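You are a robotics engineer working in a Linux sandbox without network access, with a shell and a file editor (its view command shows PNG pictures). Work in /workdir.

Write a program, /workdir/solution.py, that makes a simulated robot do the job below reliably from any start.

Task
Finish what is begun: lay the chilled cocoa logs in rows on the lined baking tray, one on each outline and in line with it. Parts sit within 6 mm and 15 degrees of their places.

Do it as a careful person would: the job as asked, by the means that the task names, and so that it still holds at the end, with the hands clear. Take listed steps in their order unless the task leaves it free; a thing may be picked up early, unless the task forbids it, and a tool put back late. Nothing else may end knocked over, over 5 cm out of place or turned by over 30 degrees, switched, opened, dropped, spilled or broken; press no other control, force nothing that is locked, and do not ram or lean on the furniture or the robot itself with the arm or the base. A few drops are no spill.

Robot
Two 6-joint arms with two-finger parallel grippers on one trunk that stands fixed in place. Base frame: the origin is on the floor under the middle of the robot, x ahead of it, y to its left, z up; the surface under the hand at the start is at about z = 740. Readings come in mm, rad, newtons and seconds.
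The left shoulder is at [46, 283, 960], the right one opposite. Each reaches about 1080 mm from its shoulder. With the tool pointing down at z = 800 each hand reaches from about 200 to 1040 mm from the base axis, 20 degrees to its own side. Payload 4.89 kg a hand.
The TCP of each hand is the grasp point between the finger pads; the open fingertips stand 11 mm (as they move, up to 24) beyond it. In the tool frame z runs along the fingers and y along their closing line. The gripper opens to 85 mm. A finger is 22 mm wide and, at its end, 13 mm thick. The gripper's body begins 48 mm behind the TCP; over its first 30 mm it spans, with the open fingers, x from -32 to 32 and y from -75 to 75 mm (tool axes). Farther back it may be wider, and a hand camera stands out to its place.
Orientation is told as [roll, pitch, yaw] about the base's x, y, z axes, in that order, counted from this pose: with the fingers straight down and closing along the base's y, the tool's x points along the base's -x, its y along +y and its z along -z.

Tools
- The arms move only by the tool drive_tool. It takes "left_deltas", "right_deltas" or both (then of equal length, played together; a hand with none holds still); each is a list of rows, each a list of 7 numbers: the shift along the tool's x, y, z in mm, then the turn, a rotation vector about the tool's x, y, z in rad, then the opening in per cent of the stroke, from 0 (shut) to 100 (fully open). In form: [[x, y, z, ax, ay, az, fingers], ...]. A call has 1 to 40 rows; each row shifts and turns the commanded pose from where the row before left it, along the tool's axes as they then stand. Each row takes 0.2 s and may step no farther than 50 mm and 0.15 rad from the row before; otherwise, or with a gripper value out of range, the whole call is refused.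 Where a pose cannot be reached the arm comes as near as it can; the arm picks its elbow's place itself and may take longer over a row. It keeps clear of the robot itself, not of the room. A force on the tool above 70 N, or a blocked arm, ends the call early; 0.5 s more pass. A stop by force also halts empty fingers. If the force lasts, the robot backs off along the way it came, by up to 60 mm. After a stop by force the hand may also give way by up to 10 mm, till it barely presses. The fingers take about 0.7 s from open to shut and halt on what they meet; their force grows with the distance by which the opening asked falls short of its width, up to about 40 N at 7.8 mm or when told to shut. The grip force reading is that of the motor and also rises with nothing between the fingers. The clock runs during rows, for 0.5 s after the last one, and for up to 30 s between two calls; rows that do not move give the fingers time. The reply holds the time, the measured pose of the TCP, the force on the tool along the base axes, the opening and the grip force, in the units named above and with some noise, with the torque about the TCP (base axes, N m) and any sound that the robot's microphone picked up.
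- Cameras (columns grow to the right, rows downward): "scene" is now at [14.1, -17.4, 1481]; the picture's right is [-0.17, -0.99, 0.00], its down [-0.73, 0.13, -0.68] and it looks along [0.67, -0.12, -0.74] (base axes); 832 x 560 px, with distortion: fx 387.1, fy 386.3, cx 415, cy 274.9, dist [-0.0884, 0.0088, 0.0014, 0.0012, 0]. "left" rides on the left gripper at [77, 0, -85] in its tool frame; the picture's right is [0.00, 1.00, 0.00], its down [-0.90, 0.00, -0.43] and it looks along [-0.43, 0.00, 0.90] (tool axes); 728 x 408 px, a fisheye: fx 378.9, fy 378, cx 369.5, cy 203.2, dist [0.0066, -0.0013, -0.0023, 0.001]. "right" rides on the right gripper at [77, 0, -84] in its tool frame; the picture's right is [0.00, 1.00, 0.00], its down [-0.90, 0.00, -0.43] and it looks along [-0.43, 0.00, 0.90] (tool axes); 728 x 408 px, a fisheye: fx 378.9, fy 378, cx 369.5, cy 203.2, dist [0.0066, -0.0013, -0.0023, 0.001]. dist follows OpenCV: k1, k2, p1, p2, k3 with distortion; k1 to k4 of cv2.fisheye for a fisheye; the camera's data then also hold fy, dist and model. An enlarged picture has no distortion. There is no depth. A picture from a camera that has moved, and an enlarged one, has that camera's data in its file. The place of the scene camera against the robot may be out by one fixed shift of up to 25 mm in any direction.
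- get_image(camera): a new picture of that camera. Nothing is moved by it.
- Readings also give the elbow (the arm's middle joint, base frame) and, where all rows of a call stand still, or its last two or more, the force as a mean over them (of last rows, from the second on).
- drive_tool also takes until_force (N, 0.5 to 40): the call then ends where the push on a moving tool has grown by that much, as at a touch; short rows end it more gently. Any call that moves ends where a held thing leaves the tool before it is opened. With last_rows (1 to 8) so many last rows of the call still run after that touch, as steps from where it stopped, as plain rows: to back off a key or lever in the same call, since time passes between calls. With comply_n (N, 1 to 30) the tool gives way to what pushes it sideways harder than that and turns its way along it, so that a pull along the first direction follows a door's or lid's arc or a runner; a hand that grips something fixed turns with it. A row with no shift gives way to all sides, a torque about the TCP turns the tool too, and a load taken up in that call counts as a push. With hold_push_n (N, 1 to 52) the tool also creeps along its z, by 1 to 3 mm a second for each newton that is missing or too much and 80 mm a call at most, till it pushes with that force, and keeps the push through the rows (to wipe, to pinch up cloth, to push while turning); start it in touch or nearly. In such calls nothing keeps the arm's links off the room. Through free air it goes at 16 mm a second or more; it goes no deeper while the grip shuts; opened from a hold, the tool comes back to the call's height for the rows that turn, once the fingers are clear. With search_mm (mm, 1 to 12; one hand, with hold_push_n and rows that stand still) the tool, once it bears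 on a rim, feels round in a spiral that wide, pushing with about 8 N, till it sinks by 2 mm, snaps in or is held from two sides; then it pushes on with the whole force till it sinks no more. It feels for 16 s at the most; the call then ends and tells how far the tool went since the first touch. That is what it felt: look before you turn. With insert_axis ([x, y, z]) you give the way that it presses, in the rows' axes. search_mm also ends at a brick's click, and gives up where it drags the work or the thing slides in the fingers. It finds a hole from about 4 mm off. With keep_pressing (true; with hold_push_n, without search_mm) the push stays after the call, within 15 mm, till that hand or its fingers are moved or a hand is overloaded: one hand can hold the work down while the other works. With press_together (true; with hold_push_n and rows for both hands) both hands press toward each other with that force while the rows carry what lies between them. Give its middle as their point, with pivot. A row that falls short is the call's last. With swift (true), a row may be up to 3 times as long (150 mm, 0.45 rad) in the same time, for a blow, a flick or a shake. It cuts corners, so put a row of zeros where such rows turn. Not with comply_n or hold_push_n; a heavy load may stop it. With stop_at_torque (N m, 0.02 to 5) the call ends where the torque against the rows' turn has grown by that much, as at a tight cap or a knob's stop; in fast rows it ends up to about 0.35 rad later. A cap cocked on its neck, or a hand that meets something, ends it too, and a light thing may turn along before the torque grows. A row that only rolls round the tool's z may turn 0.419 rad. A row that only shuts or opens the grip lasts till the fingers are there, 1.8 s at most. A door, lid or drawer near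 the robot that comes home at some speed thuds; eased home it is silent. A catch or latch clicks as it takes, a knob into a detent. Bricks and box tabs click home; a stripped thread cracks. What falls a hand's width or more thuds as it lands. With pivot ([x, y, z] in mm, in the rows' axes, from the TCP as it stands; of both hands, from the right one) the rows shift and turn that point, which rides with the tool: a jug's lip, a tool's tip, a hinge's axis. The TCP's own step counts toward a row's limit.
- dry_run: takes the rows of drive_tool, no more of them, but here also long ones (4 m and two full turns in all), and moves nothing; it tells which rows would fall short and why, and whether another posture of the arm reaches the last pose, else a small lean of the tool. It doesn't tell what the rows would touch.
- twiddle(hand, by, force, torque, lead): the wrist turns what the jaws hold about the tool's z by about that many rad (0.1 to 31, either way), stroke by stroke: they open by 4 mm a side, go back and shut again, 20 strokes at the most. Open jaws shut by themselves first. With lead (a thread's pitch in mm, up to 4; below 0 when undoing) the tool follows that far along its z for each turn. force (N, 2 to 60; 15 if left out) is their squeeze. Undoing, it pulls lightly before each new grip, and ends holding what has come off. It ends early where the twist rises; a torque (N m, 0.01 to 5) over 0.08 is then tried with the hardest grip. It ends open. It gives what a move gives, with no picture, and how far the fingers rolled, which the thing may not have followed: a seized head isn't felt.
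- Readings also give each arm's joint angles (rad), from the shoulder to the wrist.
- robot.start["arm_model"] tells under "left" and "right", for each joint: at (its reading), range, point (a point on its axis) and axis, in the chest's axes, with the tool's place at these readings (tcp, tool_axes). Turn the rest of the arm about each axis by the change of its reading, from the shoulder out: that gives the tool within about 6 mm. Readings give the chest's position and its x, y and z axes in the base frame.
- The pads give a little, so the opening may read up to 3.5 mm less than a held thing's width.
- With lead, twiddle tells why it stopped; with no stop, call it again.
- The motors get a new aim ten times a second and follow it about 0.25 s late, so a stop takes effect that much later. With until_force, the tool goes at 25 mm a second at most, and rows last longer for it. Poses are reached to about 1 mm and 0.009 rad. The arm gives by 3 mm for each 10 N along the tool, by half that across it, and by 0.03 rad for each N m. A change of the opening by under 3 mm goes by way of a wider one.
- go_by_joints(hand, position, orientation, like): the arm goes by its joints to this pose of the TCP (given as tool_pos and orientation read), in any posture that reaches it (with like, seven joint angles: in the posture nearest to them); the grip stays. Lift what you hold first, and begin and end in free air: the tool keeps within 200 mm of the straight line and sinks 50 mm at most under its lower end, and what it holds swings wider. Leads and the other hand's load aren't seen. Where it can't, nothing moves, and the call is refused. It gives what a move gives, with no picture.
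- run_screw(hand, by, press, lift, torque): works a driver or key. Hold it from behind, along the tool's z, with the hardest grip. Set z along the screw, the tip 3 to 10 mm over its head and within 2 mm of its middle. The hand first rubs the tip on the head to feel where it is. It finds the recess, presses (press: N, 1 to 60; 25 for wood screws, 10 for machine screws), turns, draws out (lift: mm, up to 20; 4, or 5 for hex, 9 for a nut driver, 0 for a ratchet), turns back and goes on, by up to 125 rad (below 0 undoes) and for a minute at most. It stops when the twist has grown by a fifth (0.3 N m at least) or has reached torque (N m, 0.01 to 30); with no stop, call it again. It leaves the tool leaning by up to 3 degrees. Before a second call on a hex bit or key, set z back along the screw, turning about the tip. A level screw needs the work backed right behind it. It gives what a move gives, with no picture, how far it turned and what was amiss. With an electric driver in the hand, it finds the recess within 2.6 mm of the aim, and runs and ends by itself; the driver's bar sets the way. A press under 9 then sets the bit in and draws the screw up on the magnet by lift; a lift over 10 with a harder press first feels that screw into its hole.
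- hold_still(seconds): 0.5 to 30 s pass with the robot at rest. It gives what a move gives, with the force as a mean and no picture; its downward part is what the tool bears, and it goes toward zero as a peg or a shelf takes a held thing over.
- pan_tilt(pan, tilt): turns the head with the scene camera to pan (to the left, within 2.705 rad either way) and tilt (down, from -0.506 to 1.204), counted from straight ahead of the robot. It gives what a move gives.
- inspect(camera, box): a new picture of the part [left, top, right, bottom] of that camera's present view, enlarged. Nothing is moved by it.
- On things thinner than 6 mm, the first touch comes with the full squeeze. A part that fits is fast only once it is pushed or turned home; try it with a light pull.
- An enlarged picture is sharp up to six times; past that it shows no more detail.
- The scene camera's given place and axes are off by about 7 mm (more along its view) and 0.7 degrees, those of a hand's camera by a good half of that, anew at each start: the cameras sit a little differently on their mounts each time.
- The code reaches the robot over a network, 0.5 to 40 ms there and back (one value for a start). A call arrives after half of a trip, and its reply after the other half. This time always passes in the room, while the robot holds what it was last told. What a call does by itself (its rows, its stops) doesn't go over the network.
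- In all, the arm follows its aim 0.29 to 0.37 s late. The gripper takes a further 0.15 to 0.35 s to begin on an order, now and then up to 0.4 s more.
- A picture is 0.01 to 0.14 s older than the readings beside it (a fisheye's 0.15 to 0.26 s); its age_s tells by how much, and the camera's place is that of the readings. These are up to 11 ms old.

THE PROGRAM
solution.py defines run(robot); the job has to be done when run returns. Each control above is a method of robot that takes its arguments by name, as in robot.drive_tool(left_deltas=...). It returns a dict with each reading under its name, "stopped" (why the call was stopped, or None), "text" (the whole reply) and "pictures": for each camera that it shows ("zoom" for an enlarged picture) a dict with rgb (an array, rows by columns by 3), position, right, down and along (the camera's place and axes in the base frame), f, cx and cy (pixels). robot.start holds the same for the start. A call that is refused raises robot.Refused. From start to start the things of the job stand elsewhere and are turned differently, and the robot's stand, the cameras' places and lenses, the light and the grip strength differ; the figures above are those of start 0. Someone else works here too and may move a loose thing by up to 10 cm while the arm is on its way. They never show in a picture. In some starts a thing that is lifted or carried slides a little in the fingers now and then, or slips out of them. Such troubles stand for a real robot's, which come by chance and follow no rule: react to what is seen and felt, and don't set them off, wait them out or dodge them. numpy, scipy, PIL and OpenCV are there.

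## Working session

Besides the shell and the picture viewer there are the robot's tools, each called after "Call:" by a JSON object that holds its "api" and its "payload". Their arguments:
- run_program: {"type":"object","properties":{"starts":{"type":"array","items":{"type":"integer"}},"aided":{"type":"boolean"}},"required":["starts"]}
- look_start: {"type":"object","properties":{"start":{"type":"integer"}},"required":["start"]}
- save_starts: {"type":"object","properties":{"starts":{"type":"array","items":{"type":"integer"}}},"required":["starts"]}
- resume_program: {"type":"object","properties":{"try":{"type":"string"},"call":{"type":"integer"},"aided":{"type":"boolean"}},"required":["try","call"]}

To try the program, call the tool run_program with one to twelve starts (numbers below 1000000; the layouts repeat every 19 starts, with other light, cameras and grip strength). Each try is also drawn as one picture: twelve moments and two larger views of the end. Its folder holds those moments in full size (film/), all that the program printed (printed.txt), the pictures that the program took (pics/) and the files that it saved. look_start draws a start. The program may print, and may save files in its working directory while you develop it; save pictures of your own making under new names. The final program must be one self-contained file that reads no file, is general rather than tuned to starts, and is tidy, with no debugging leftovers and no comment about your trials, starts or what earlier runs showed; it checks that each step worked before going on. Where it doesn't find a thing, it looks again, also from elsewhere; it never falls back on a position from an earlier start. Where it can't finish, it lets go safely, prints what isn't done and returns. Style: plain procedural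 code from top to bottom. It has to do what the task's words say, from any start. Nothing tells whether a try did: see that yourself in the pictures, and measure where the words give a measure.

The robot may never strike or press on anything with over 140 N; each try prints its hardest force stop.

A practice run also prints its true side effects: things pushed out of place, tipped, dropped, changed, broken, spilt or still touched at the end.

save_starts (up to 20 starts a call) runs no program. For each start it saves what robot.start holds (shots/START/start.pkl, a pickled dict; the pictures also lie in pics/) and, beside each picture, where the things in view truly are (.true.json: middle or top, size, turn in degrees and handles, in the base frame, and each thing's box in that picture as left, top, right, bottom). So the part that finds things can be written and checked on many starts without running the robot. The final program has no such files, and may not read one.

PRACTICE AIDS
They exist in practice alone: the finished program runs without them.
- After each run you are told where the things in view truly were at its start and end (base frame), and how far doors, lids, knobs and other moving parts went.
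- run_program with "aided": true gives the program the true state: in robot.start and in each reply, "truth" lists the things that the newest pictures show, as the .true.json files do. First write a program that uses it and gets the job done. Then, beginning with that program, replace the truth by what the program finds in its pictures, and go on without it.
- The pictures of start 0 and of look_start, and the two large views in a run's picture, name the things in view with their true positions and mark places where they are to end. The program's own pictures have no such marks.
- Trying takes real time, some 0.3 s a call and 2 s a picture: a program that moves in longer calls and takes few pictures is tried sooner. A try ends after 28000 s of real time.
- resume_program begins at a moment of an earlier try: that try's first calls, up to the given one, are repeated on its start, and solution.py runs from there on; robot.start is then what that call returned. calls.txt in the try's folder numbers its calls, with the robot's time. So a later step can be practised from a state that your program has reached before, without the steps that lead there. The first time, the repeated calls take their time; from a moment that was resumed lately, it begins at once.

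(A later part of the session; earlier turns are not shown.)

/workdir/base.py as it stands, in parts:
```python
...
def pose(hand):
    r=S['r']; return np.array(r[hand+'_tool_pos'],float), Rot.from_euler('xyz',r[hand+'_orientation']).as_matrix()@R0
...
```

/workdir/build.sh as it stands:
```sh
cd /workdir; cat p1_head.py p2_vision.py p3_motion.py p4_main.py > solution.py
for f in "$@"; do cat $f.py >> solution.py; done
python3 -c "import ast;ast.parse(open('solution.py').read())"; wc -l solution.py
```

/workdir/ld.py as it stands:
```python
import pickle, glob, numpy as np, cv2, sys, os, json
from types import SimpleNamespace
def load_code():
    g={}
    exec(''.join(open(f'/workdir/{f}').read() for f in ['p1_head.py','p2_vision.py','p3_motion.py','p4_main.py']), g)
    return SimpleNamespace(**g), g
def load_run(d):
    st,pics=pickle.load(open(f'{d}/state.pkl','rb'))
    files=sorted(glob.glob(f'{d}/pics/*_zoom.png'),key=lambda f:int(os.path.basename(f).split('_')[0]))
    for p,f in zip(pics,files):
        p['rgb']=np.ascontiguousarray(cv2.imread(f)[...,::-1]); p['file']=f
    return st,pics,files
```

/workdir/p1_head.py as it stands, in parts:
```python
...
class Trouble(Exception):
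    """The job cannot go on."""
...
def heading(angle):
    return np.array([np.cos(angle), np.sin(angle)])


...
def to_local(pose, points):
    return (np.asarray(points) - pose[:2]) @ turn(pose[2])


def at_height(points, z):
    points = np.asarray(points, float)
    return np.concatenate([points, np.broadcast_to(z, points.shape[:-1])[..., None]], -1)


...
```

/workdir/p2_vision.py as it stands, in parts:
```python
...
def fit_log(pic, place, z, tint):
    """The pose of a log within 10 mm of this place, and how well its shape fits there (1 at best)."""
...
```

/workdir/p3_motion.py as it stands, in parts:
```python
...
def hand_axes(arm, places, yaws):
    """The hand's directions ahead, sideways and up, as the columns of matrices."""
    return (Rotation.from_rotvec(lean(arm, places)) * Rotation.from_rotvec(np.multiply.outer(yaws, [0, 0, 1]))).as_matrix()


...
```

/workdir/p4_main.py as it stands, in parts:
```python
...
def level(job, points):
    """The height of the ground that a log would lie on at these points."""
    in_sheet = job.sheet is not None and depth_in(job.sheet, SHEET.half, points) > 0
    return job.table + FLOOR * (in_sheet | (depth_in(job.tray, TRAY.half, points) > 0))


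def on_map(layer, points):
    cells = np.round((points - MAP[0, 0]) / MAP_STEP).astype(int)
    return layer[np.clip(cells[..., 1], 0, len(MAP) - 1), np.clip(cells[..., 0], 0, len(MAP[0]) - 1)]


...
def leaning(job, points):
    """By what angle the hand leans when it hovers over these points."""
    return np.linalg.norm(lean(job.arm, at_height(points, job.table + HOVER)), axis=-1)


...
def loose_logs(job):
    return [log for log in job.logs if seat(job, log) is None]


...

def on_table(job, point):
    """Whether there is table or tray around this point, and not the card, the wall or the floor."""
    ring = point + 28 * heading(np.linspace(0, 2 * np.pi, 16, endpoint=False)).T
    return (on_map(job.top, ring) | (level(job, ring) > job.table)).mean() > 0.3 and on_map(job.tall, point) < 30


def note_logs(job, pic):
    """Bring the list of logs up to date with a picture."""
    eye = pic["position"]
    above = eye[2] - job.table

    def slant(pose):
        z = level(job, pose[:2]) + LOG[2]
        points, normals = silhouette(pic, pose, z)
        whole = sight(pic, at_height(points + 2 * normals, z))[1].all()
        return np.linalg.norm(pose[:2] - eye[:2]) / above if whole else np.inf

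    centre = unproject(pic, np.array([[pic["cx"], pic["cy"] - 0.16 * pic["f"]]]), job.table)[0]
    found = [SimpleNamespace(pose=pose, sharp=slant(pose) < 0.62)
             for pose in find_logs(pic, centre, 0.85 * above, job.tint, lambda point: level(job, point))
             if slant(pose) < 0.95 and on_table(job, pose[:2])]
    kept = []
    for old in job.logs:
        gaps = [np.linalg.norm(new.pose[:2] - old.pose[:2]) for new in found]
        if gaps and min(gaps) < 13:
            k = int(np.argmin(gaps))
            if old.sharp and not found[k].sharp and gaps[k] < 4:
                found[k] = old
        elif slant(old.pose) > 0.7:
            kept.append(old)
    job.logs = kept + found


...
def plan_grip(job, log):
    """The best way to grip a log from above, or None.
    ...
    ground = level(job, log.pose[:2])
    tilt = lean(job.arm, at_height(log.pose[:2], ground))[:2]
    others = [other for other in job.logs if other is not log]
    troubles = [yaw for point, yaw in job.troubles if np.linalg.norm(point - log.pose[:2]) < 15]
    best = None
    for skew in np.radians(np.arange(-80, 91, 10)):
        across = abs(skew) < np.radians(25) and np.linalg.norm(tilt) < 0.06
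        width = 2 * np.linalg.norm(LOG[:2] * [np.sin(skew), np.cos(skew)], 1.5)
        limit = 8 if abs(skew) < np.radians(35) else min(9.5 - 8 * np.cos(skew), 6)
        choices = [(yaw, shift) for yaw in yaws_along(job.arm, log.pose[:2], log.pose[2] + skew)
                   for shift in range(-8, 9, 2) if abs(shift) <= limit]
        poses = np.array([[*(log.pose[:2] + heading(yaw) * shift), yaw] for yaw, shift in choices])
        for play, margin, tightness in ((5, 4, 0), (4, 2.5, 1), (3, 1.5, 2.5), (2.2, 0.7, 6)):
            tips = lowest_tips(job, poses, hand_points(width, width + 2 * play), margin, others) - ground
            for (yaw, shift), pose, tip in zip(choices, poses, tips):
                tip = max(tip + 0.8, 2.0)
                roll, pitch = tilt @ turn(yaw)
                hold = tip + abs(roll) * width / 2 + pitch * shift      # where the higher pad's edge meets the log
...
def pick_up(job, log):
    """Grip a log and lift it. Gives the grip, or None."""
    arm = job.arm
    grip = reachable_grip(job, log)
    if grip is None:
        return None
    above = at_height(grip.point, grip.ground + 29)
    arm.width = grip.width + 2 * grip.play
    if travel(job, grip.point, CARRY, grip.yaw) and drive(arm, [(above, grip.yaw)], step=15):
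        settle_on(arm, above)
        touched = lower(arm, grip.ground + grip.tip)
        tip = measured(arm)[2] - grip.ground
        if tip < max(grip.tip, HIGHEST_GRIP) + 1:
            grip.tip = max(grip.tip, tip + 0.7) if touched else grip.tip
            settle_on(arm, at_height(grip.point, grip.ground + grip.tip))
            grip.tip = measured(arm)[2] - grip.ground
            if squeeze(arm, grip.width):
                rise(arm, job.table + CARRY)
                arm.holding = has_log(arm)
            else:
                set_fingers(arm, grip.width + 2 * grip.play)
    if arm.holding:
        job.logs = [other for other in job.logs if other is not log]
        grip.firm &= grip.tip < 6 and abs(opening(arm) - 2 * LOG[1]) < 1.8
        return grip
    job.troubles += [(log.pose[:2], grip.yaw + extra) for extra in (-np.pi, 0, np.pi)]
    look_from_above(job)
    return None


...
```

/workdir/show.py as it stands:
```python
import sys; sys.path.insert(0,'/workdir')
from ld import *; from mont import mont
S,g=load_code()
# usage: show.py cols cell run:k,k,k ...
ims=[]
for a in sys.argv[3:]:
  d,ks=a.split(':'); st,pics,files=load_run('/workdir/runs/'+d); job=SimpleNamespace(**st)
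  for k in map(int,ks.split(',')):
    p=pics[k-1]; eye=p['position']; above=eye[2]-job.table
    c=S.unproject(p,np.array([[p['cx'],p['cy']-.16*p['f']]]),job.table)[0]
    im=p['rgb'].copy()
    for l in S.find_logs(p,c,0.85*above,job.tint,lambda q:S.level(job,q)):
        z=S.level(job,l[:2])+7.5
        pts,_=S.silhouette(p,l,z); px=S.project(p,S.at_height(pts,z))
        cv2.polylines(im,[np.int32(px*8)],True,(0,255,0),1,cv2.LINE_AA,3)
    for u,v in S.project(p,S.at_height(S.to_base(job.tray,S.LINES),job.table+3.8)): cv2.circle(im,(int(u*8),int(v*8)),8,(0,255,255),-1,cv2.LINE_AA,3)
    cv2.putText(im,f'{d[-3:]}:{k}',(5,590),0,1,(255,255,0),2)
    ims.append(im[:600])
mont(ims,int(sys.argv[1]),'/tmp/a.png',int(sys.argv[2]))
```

View /workdir/runs/010_start48/film.png

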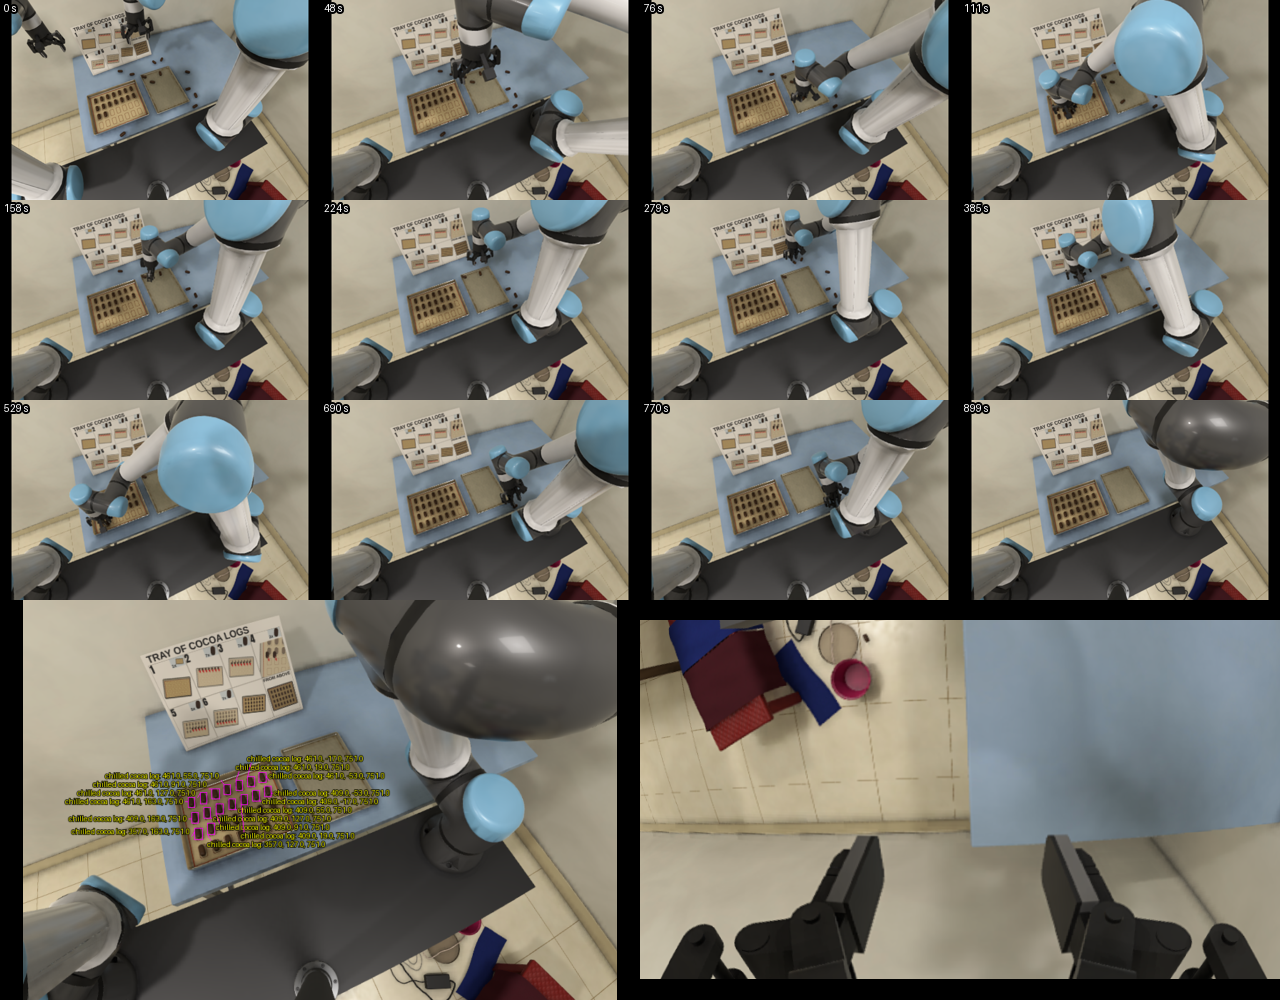

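```bash
cd /workdir; cat > t10.py <<'E'
import sys; sys.path.insert(0,'/workdir')
from ld import *
S,g=load_code()
np.set_printoptions(precision=2,suppress=True)
st,pics,files=load_run('/workdir/runs/010_start48'); job=SimpleNamespace(**st)
job.arm=SimpleNamespace(base=np.array([60,-420,960.]),side=-1,yaw=0.0)
job.tall=job.tall.astype(float); job.inside=job.inside.astype(float)
for k in (27,28,74,75):
    job.logs=[]; job.troubles=[]
    S.note_logs(job,pics[k-1])
    print(k,[(l.pose.round(2).tolist(),bool(l.sharp)) for l in job.logs])
    for l in job.logs:
        if np.linalg.norm(l.pose[:2]-[211,-348])<30:
            gr=S.plan_grip(job,l); print(gr)
            A=S.hand_axes(job.arm,S.at_height(gr.point,gr.ground+gr.tip),gr.yaw)
            for x in (-11,11,-gr.shift):
                for y in (-gr.width/2,gr.width/2):
                    p=S.at_height(gr.point,gr.tip)+A@[x,y,0]
                    print('  pad x',x,'y',round(y,1),'-> log frame',S.to_local(l.pose,p[:2]),'z',round(p[2],1))
E
python3 t10.py
```

```text
27 [([272.3, -387.32, 3.02], False), ([328.3, -366.82, 1.51], True), ([211.3, -348.32, 1.73], True)]
namespace(cost=np.float64(7.809698233372511), point=array([ 206.05, -351.23]), yaw=np.float64(0.5061454830783558), shift=-6, width=np.float64(31.607009491497692), play=5, tip=np.float64(8.28198218279788), ground=np.float64(740.2001448662274), firm=np.False_)
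  pad x -11 y -15.8 -> log frame [-20.18   8.89] z 13.9
  pad x -11 y 15.8 -> log frame [ 9.63 19.35] z 15.1
  pad x 11 y -15.8 -> log frame [-13.73  -8.07] z 1.5
  pad x 11 y 15.8 -> log frame [16.07  2.38] z 2.7
  pad x 6 y -15.8 -> log frame [-15.2   -4.22] z 4.3
  pad x 6 y 15.8 -> log frame [14.61  6.24] z 5.5
28 []
74 [([211.45, -347.97, 1.73], True)]
namespace(cost=np.float64(7.746713053967469), point=array([ 206.2 , -350.88]), yaw=np.float64(0.5061454830783554), shift=-6, width=np.float64(31.607009491497692), play=5, tip=np.float64(8.240782675248102), ground=np.float64(740.2001448662274), firm=np.False_)
  pad x -11 y -15.8 -> log frame [-20.17   8.89] z 13.9
  pad x -11 y 15.8 -> log frame [ 9.63 19.36] z 15.0
  pad x 11 y -15.8 -> log frame [-13.73  -8.09] z 1.5
  pad x 11 y 15.8 -> log frame [16.07  2.38] z 2.6
  pad x 6 y -15.8 -> log frame [-15.2   -4.23] z 4.3
  pad x 6 y 15.8 -> log frame [14.61  6.24] z 5.4
75 []
```

```bash
cd /workdir; python3 - <<'E'
s=open('p4_main.py').read()
s=s.replace("limit = 8 if abs(skew) < np.radians(35) else min(9.5 - 8 * np.cos(skew), 6)\n","limit = 8 if abs(skew) < np.radians(35) else min(9.5 - 8 * np.cos(skew), 6) + 6 * np.linalg.norm(tilt)\n")
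open('p4_main.py','w').write(s)
E
python3 t10.py | head -8
cat > near.py <<'E'

_choose = choose_log
def choose_log(job, slot):
    logs = [l for l in loose_logs(job) if leaning(job, l.pose[:2]) > 0.05]
    if not logs or len(job.failures) > 1:
        raise Trouble("near test over")
    return max(logs, key=lambda l: leaning(job, l.pose[:2]))
E
sh build.sh dev near
```

```text
27 [([272.3, -387.32, 3.02], False), ([328.3, -366.82, 1.51], True), ([211.3, -348.32, 1.73], True)]
namespace(cost=np.float64(7.040621623429134), point=array([ 204.3 , -352.19]), yaw=np.float64(0.5061454830783558), shift=-8, width=np.float64(31.607009491497692), play=5, tip=np.float64(8.384273265767138), ground=np.float64(740.2001448662274), firm=np.False_)
  pad x -11 y -15.8 -> log frame [-20.85  10.73] z 14.1
  pad x -11 y 15.8 -> log frame [ 8.96 21.17] z 15.3
  pad x 11 y -15.8 -> log frame [-14.43  -6.14] z 1.5
  pad x 11 y 15.8 -> log frame [15.38  4.31] z 2.7
  pad x 8 y -15.8 -> log frame [-15.3   -3.84] z 3.2
  pad x 8 y 15.8 -> log frame [14.5   6.61] z 4.4
1217 solution.py
```

Call:
{"api": "run_program", "payload": {"starts": [67,86]}}

```text
start 67: the program ran to its end; ended at 91 s after 37 calls; force stops 0; side effects: none; picture: runs/011_start67/film.png
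truly, at the start (base frame, mm): chilled cocoa log middle [461.0, 163.0, 751.0], turned -90.0 degrees; chilled cocoa log middle [461.0, 127.0, 751.0], turned -90.0 degrees; chilled cocoa log middle [461.0, 91.0, 751.0], turned -90.0 degrees; chilled cocoa log middle [461.0, 55.0, 751.0], turned -90.0 degrees; chilled cocoa log middle [461.0, 19.0, 751.0], turned -90.0 degrees; chilled cocoa log middle [461.0, -17.0, 751.0], turned -90.0 degrees; chilled cocoa log middle [461.0, -53.0, 751.0], turned -90.0 degrees; chilled cocoa log middle [409.0, 163.0, 751.0], turned -90.0 degrees; chilled cocoa log middle [409.0, 127.0, 751.0], turned -90.0 degrees; chilled cocoa log middle [409.0, 91.0, 751.0], turned -90.0 degrees; chilled cocoa log middle [409.0, 55.0, 751.0], turned -90.0 degrees; chilled cocoa log middle [409.0, 19.0, 751.0], turned -90.0 degrees; chilled cocoa log middle [409.0, -17.0, 751.0], turned -90.0 degrees; chilled cocoa log middle [409.0, -53.0, 751.0], turned -90.0 degrees; chilled cocoa log middle [357.0, 163.0, 751.0], turned -90.0 degrees; chilled cocoa log middle [357.0, 127.0, 751.0], turned -90.0 degrees
truly, at the end (base frame, mm): chilled cocoa log middle [461.0, 163.0, 751.0], turned -90.0 degrees; chilled cocoa log middle [461.0, 127.0, 751.0], turned -90.0 degrees; chilled cocoa log middle [461.0, 91.0, 751.0], turned -90.0 degrees; chilled cocoa log middle [461.0, 55.0, 751.0], turned -90.0 degrees; chilled cocoa log middle [461.0, 19.0, 751.0], turned -90.0 degrees; chilled cocoa log middle [461.0, -17.0, 751.0], turned -90.0 degrees; chilled cocoa log middle [461.0, -53.0, 751.0], turned -90.0 degrees; chilled cocoa log middle [409.0, 163.0, 751.0], turned -90.0 degrees; chilled cocoa log middle [409.0, 127.0, 751.0], turned -90.0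 degrees; chilled cocoa log middle [409.0, 91.0, 751.0], turned -90.0 degrees; chilled cocoa log middle [409.0, 55.0, 751.0], turned -90.0 degrees; chilled cocoa log middle [409.0, 19.0, 751.0], turned -90.0 degrees; chilled cocoa log middle [409.0, -17.0, 751.0], turned -90.0 degrees; chilled cocoa log middle [409.0, -53.0, 751.0], turned -90.0 degrees; chilled cocoa log middle [357.0, 163.0, 751.0], turned -90.0 degrees; chilled cocoa log middle [357.0, 127.0, 751.0], turned -90.0 degrees
Not done: near test over.
Outlines without a log (row, place): [(3, 3), (3, 4), (3, 5), (3, 6), (3, 7), (4, 1), (4, 2), (4, 3), (4, 4), (4, 5), (4, 6), (4, 7)]

start 86: the program ran to its end; ended at 89 s after 35 calls; force stops 0; side effects: none; picture: runs/011_start86/film.png
truly, at the start (base frame, mm): chilled cocoa log middle [461.0, 163.0, 751.0], turned -90.0 degrees; chilled cocoa log middle [461.0, 127.0, 751.0], turned -90.0 degrees; chilled cocoa log middle [461.0, 91.0, 751.0], turned -90.0 degrees; chilled cocoa log middle [461.0, 55.0, 751.0], turned -90.0 degrees; chilled cocoa log middle [461.0, 19.0, 751.0], turned -90.0 degrees; chilled cocoa log middle [461.0, -17.0, 751.0], turned -90.0 degrees; chilled cocoa log middle [461.0, -53.0, 751.0], turned -90.0 degrees; chilled cocoa log middle [409.0, 163.0, 751.0], turned -90.0 degrees; chilled cocoa log middle [409.0, 127.0, 751.0], turned -90.0 degrees; chilled cocoa log middle [409.0, 91.0, 751.0], turned -90.0 degrees; chilled cocoa log middle [409.0, 55.0, 751.0], turned -90.0 degrees; chilled cocoa log middle [409.0, 19.0, 751.0], turned -90.0 degrees; chilled cocoa log middle [409.0, -17.0, 751.0], turned -90.0 degrees; chilled cocoa log middle [409.0, -53.0, 751.0], turned -90.0 degrees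; chilled cocoa log middle [357.0, 163.0, 751.0], turned -90.0 degrees; chilled cocoa log middle [357.0, 127.0, 751.0], turned -90.0 degrees
truly, at the end (base frame, mm): chilled cocoa log middle [461.0, 163.0, 751.0], turned -90.0 degrees; chilled cocoa log middle [461.0, 127.0, 751.0], turned -90.0 degrees; chilled cocoa log middle [461.0, 91.0, 751.0], turned -90.0 degrees; chilled cocoa log middle [461.0, 55.0, 751.0], turned -90.0 degrees; chilled cocoa log middle [461.0, 19.0, 751.0], turned -90.0 degrees; chilled cocoa log middle [461.0, -17.0, 751.0], turned -90.0 degrees; chilled cocoa log middle [461.0, -53.0, 751.0], turned -90.0 degrees; chilled cocoa log middle [409.0, 163.0, 751.0], turned -90.0 degrees; chilled cocoa log middle [409.0, 127.0, 751.0], turned -90.0 degrees; chilled cocoa log middle [409.0, 91.0, 751.0], turned -90.0 degrees; chilled cocoa log middle [409.0, 55.0, 751.0], turned -90.0 degrees; chilled cocoa log middle [409.0, 19.0, 751.0], turned -90.0 degrees; chilled cocoa log middle [409.0, -17.0, 751.0], turned -90.0 degrees; chilled cocoa log middle [409.0, -53.0, 751.0], turned -90.0 degrees; chilled cocoa log middle [357.0, 163.0, 751.0], turned -90.0 degrees; chilled cocoa log middle [357.0, 127.0, 751.0], turned -90.0 degrees
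Not done: near test over.
Outlines without a log (row, place): [(3, 3), (3, 4), (3, 5), (3, 6), (3, 7), (4, 1), (4, 2), (4, 3), (4, 4), (4, 5), (4, 6), (4, 7)]
```

```bash
cd /workdir; cut -c1-250 runs/011_start67/log.txt runs/011_start86/log.txt; cut -c1-200 runs/011_start67/calls.txt | tail -14
```

```text
[35s]   touch (empty) above goal by 12.3
[36s] calibrated [ 2.7 -2.9  3. ] [0.25, -0.27, -0.01] [383.2  54.6] 269.88 table 740.3
  sheet share 1.0 moved [-2.6  0.8] pic 8
[80s] survey pic 14 logs 28 open 12 sheet [289.8  10.2] [(-15, -167), (146, 184), (81, 240), (483, 63), (441, -110), (422, -54), (403, -171), (372, 229), (315, 225), (314, 116), (243, 73), (210, 131)]
[86s] look [ 403. -171.] nothing loose; pic 15
[88s] look [ 403. -171.] nothing loose; pic 16
END [91s] open [16, 17, 18, 19, 20, 21, 22, 23, 24, 25, 26, 27] logs 28 worst 375.0 86.6 real 142 pics 16
  low liner share 0.25 pic 2
  low liner share 0.34 pic 3
[37s]   touch (empty) above goal by 20.7
[38s] calibrated [ 0.  -4.5 -7.8] [-0.19, -0.18, 0.2] [382.2  55.2] 270.01 table 740.3
  sheet share 0.93 moved [-3.6  1. ] pic 8
[78s] survey pic 13 logs 28 open 12 sheet [290.4  10.1] [(-15, -167), (145, 185), (82, 241), (482, 63), (442, -111), (422, -55), (403, -172), (373, 228), (316, 224), (314, 116), (243, 73), (210, 131)]
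[84s] look [ 402.8 -171.5] nothing loose; pic 14
[86s] look [ 402.8 -171.5] nothing loose; pic 15
END [89s] open [16, 17, 18, 19, 20, 21, 22, 23, 24, 25, 26, 27] logs 28 worst 374.7 86.6 real 139 pics 15
24 58.8 s inspect
25 64.5 s drive_tool
26 64.5 s inspect
27 70.3 s drive_tool
28 70.3 s inspect
29 74.9 s drive_tool
30 74.9 s inspect
31 79.8 s drive_tool
32 79.8 s inspect
33 85.9 s drive_tool
34 85.9 s inspect
35 87.8 s drive_tool
36 87.8 s inspect
37 90.7 s drive_tool
```

```bash
cd /workdir; python3 show.py 4 400 011_start67:9,10,11,12,13,14,15,16 011_start86:12,13,14,15
```

```text
(no output)
```

View /tmp/a.png

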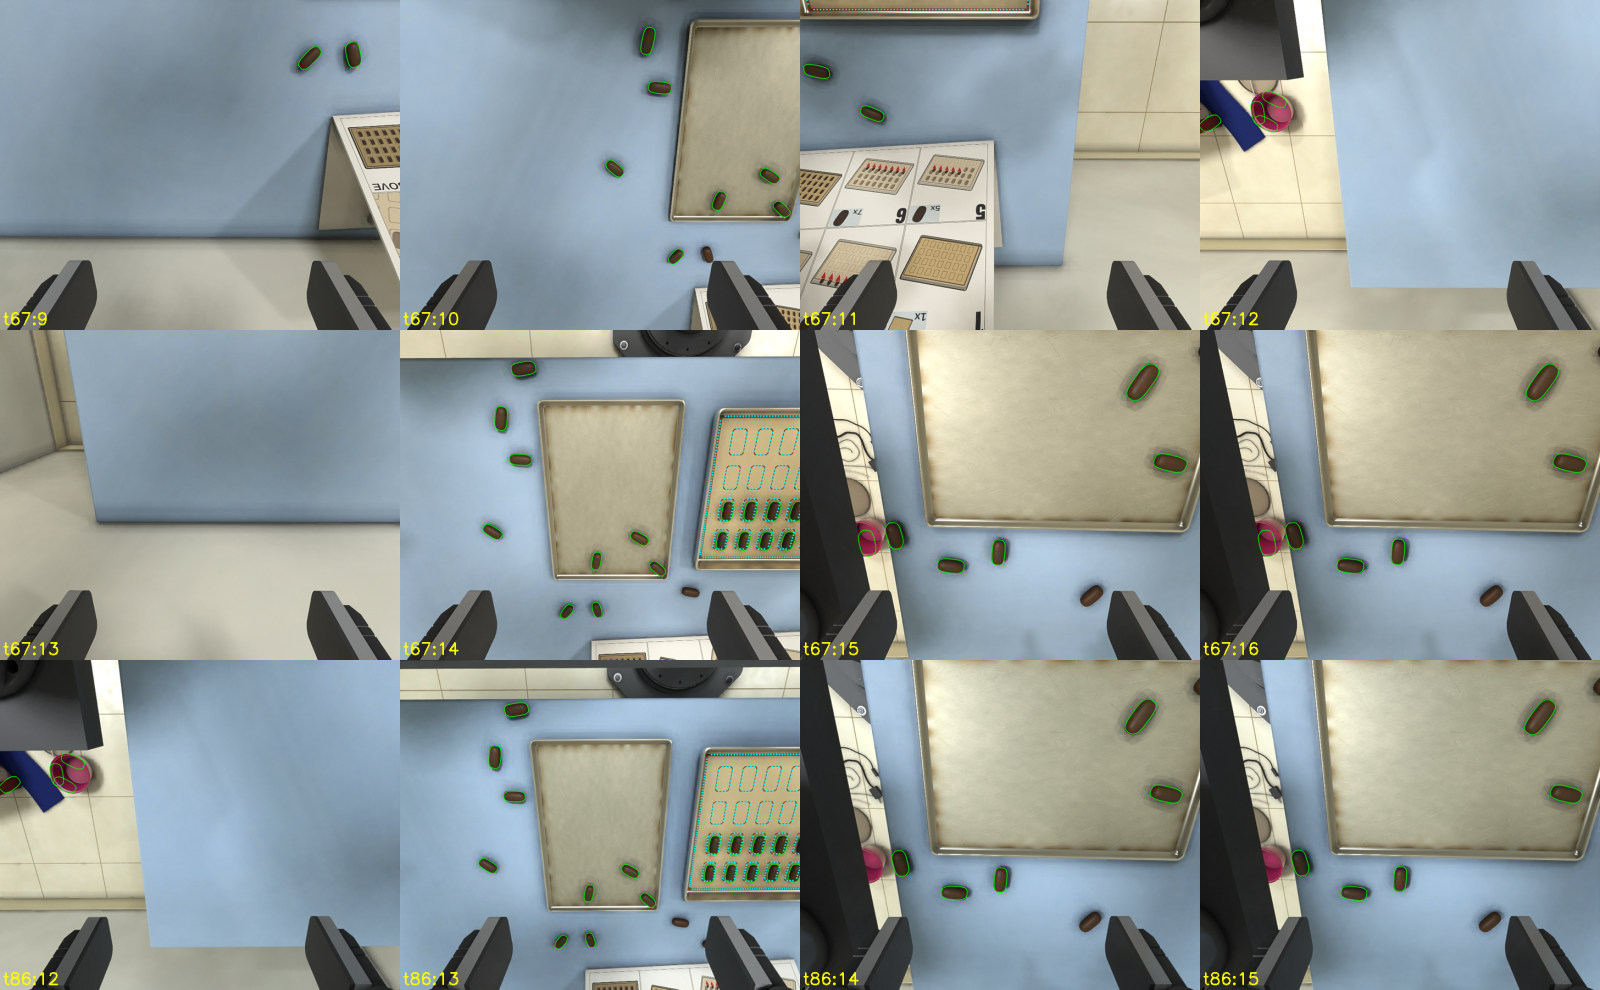

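```bash
cd /workdir; python3 - <<'E'
s=open('p4_main.py').read()
s=s.replace("                found[k] = old\n","                found[k].pose, found[k].sharp = old.pose, True\n")
s=s.replace("    job.troubles += [(log.pose[:2], grip.yaw + extra) for extra in (-np.pi, 0, np.pi)]\n","    log.sharp = False\n    job.troubles += [(log.pose[:2], grip.yaw + extra) for extra in (-np.pi, 0, np.pi)]\n")
open('p4_main.py','w').write(s)
E
sh build.sh dev near
```

```text
1218 solution.py
```

Call:
{"api": "run_program", "payload": {"starts": [67,86]}}

```text
start 67: the program ran to its end; ended at 163 s after 91 calls; force stops 0; side effects: none; picture: runs/012_start67/film.png
truly, at the start (base frame, mm): chilled cocoa log middle [461.0, 163.0, 751.0], turned -90.0 degrees; chilled cocoa log middle [461.0, 127.0, 751.0], turned -90.0 degrees; chilled cocoa log middle [461.0, 91.0, 751.0], turned -90.0 degrees; chilled cocoa log middle [461.0, 55.0, 751.0], turned -90.0 degrees; chilled cocoa log middle [461.0, 19.0, 751.0], turned -90.0 degrees; chilled cocoa log middle [461.0, -17.0, 751.0], turned -90.0 degrees; chilled cocoa log middle [461.0, -53.0, 751.0], turned -90.0 degrees; chilled cocoa log middle [409.0, 163.0, 751.0], turned -90.0 degrees; chilled cocoa log middle [409.0, 127.0, 751.0], turned -90.0 degrees; chilled cocoa log middle [409.0, 91.0, 751.0], turned -90.0 degrees; chilled cocoa log middle [409.0, 55.0, 751.0], turned -90.0 degrees; chilled cocoa log middle [409.0, 19.0, 751.0], turned -90.0 degrees; chilled cocoa log middle [409.0, -17.0, 751.0], turned -90.0 degrees; chilled cocoa log middle [409.0, -53.0, 751.0], turned -90.0 degrees; chilled cocoa log middle [357.0, 163.0, 751.0], turned -90.0 degrees; chilled cocoa log middle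 [357.0, 127.0, 751.0], turned -90.0 degrees
truly, at the end (base frame, mm): chilled cocoa log middle [461.0, 163.0, 751.0], turned -90.0 degrees; chilled cocoa log middle [461.0, 127.0, 751.0], turned -90.0 degrees; chilled cocoa log middle [461.0, 91.0, 751.0], turned -90.0 degrees; chilled cocoa log middle [461.0, 55.0, 751.0], turned -90.0 degrees; chilled cocoa log middle [461.0, 19.0, 751.0], turned -90.0 degrees; chilled cocoa log middle [461.0, -17.0, 751.0], turned -90.0 degrees; chilled cocoa log middle [461.0, -53.0, 751.0], turned -90.0 degrees; chilled cocoa log middle [409.0, 163.0, 751.0], turned -90.0 degrees; chilled cocoa log middle [409.0, 127.0, 751.0], turned -90.0 degrees; chilled cocoa log middle [409.0, 91.0, 751.0], turned -90.0 degrees; chilled cocoa log middle [409.0, 55.0, 751.0], turned -90.0 degrees; chilled cocoa log middle [409.0, 19.0, 751.0], turned -90.0 degrees; chilled cocoa log middle [409.0, -17.0, 751.0], turned -90.0 degrees; chilled cocoa log middle [409.0, -53.0, 751.0], turned -90.0 degrees; chilled cocoa log middle [357.0, 163.0, 751.0], turned -90.0 degrees; chilled cocoa log middle [357.0, 127.0, 751.0], turned -90.0 degrees
Not done: near test over.
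Outlines without a log (row, place): [(3, 3), (3, 4), (3, 5), (3, 6), (3, 7), (4, 1), (4, 2), (4, 3), (4, 4), (4, 5), (4, 6), (4, 7)]

start 86: the program ran to its end; ended at 179 s after 91 calls; force stops 0; side effects: none; picture: runs/012_start86/film.png
truly, at the start (base frame, mm): chilled cocoa log middle [461.0, 163.0, 751.0], turned -90.0 degrees; chilled cocoa log middle [461.0, 127.0, 751.0], turned -90.0 degrees; chilled cocoa log middle [461.0, 91.0, 751.0], turned -90.0 degrees; chilled cocoa log middle [461.0, 55.0, 751.0], turned -90.0 degrees; chilled cocoa log middle [461.0, 19.0, 751.0], turned -90.0 degrees; chilled cocoa log middle [461.0, -17.0, 751.0], turned -90.0 degrees; chilled cocoa log middle [461.0, -53.0, 751.0], turned -90.0 degrees; chilled cocoa log middle [409.0, 163.0, 751.0], turned -90.0 degrees; chilled cocoa log middle [409.0, 127.0, 751.0], turned -90.0 degrees; chilled cocoa log middle [409.0, 91.0, 751.0], turned -90.0 degrees; chilled cocoa log middle [409.0, 55.0, 751.0], turned -90.0 degrees; chilled cocoa log middle [409.0, 19.0, 751.0], turned -90.0 degrees; chilled cocoa log middle [409.0, -17.0, 751.0], turned -90.0 degrees; chilled cocoa log middle [409.0, -53.0, 751.0], turned -90.0 degrees; chilled cocoa log middle [357.0, 163.0, 751.0], turned -90.0 degrees; chilled cocoa log middle [357.0, 127.0, 751.0], turned -90.0 degrees
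truly, at the end (base frame, mm): chilled cocoa log middle [461.0, 163.0, 751.0], turned -90.0 degrees; chilled cocoa log middle [461.0, 127.0, 751.0], turned -90.0 degrees; chilled cocoa log middle [461.0, 91.0, 751.0], turned -90.0 degrees; chilled cocoa log middle [461.0, 55.0, 751.0], turned -90.0 degrees; chilled cocoa log middle [461.0, 19.0, 751.0], turned -90.0 degrees; chilled cocoa log middle [461.0, -17.0, 751.0], turned -90.0 degrees; chilled cocoa log middle [461.0, -53.0, 751.0], turned -90.0 degrees; chilled cocoa log middle [409.0, 163.0, 751.0], turned -90.0 degrees; chilled cocoa log middle [409.0, 127.0, 751.0], turned -90.0 degrees; chilled cocoa log middle [409.0, 91.0, 751.0], turned -90.0 degrees; chilled cocoa log middle [409.0, 55.0, 751.0], turned -90.0 degrees; chilled cocoa log middle [409.0, 19.0, 751.0], turned -90.0 degrees; chilled cocoa log middle [409.0, -17.0, 751.0], turned -90.0 degrees; chilled cocoa log middle [409.0, -53.0, 751.0], turned -90.0 degrees; chilled cocoa log middle [357.0, 163.0, 751.0], turned -90.0 degrees; chilled cocoa log middle [357.0, 127.0, 751.0], turned -90.0 degrees
Not done: near test over.
Outlines without a log (row, place): [(3, 3), (3, 4), (3, 5), (3, 6), (3, 7), (4, 1), (4, 2), (4, 3), (4, 4), (4, 5), (4, 6), (4, 7)]
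```

```bash
cd /workdir; cut -c1-200 runs/012_start67/log.txt runs/012_start86/log.txt
```

```text
[35s]   touch (empty) above goal by 11.7
[36s] calibrated [ 2.1 -2.8  2.9] [0.28, -0.17, 0.08] [383.3  54.6] 269.91 table 740.3
  sheet share 0.92 moved [-2.9  1.4] pic 8
[76s] survey pic 14 logs 28 open 12 sheet [290.2  10.2] [(-15, -167), (146, 184), (82, 239), (483, 62), (441, -111), (422, -54), (403, -171), (372, 229), (315, 225), (314, 116), (243, 73), (210, 132)]
[97s] pick [ 402.9 -171.3] pic 15 cost 6.7 shift 8 w 32 play 5 tip 8.3 firm False yaw -2.65 held 33.2 27.9
[105s]   put aside at [332.7 -54.1]
[107s]     -> seen pic 16 logs 28 open 12
[124s] pick [ 443.3 -110.4] pic 17 cost 5.4 shift -4 w 18 play 5 tip 5.8 firm False yaw 0.04 held 16.1 12.8
[132s]   put aside at [454.3  -6.6]
[134s]     -> seen pic 18 logs 29 open 12
[138s] look [ 472.4 -185.8] nothing loose; pic 19
[150s] pick [422.4 -54.1] pic 20 cost 4.7 shift 0 w 16 play 5 tip 4.9 firm False yaw 1.47 held 16.5 21.5
[158s]   put aside at [514.4 -11.9]
[160s]     -> seen pic 21 logs 28 open 12
END [163s] open [16, 17, 18, 19, 20, 21, 22, 23, 24, 25, 26, 27] logs 28 worst 406.4 83.4 real 228 pics 21
  low liner share 0.24 pic 2
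  low liner share 0.34 pic 3
[36s]   touch (empty) above goal by 20.1
[38s] calibrated [ 0.  -4.4 -7.8] [-0.18, -0.18, 0.23] [382.2  55.2] 269.99 table 740.3
  sheet share 0.97 moved [-3.6  0.9] pic 8
[89s] survey pic 15 logs 28 open 12 sheet [290.2  10.3] [(81, 240), (482, 63), (373, 229), (316, 225), (442, -111), (423, -54), (404, -171), (314, 116), (243, 73), (210, 132), (146, 184), (-14, -167)]
[109s] pick [ 403.8 -171. ] pic 16 cost 7.4 shift -8 w 32 play 5 tip 8.9 firm False yaw 0.35 held 33.4 13.9
[119s]   put aside at [309.6 -65.9]
[121s]     -> seen pic 17 logs 28 open 12
[141s] pick [ 441.7 -110.5] pic 18 cost 5.7 shift -4 w 21 play 5 tip 6.3 firm False yaw 0.13 held 16.0 12.9
[149s]   put aside at [453.3  -7. ]
[151s]     -> seen pic 19 logs 28 open 12
[166s] pick [421.4 -54. ] pic 20 cost 4.8 shift 0 w 16 play 5 tip 5.1 firm False yaw 1.47 held 16.2 14.4
[174s]   put aside at [511.5  -0.6]
[176s]     -> seen pic 21 logs 28 open 12
END [179s] open [16, 17, 18, 19, 20, 21, 22, 23, 24, 25, 26, 27] logs 28 worst 405.2 83.3 real 247 pics 21
```

```bash
cd /workdir; python3 show.py 4 400 012_start67:16,18,19,21
```

```text
(no output)
```

View /tmp/a.png

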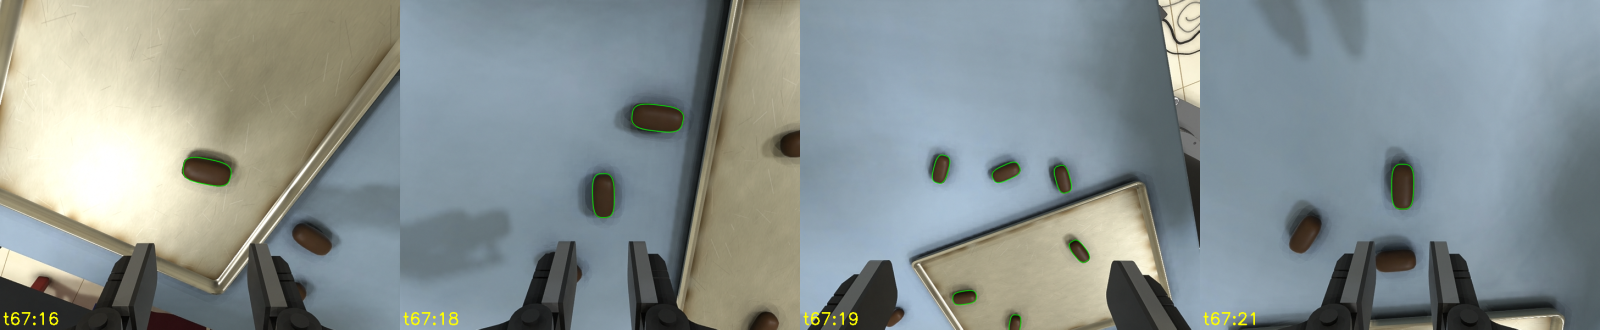

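```bash
cd /workdir; python3 show.py 2 500 012_start67:15,17; cat > /tmp/c.py <<'E'
import sys; sys.path.insert(0,'/workdir')
from ld import *
S,g=load_code()
st,pics,files=load_run('/workdir/runs/012_start67'); job=SimpleNamespace(**st)
for k in (15,17):
    job.logs=[]; S.note_logs(job,pics[k-1])
    print(k,[(S.to_local(job.tray,l.pose[:2]).round().tolist(),float(S.on_map(job.inside,l.pose[:2])), round(S.fit_log(pics[k-1],l.pose[:2],S.level(job,l.pose[:2])+7.5,job.tint)[1],2)) for l in job.logs])
E
python3 /tmp/c.py
```

```text
15 [([443.0, -110.0], 72.5625, 0.69), ([423.0, -54.0], 126.0625, 0.76), ([405.0, -171.0], 15.28125, 0.69), ([315.0, 117.0], 292.25, 0.86), ([244.0, 74.0], 250.25, 0.84)]
17 [([484.0, 63.0], 238.75, 0.75), ([472.0, -186.0], -1.91015625, 0.68), ([443.0, -110.0], 72.5625, 0.74), ([423.0, -54.0], 126.0625, 0.74), ([328.0, -44.0], 139.375, 0.85)]
```

View /tmp/a.png

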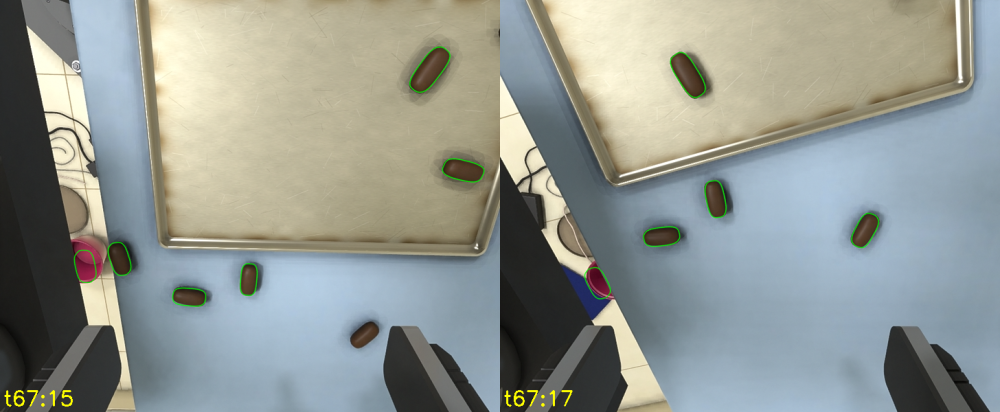

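```bash
cd /workdir; python3 - <<'E'
s=open('p4_main.py').read()
old=s[s.index("def on_table("):s.index("def note_logs(")]
new='''def on_table(job, point):
    """Whether this point is on the table or a tray, and not on the card, the wall or the floor."""
    if level(job, point) > job.table:
        return True
    ring = point + 28 * heading(np.linspace(0, 2 * np.pi, 16, endpoint=False)).T
    around = on_map(job.top, ring) | (level(job, ring) > job.table)
    return around.mean() > 0.3 and on_map(job.inside, point) > 3 and on_map(job.tall, point) < 30


'''
s=s.replace(old,new)
open('p4_main.py','w').write(s)
E
python3 /tmp/c.py; sh build.sh dev
```

```text
15 [([443.0, -110.0], 72.5625, 0.69), ([423.0, -54.0], 126.0625, 0.76), ([405.0, -171.0], 15.28125, 0.69), ([315.0, 117.0], 292.25, 0.86), ([244.0, 74.0], 250.25, 0.84)]
17 [([484.0, 63.0], 238.75, 0.75), ([443.0, -110.0], 72.5625, 0.74), ([423.0, -54.0], 126.0625, 0.74), ([328.0, -44.0], 139.375, 0.85)]
1214 solution.py
```

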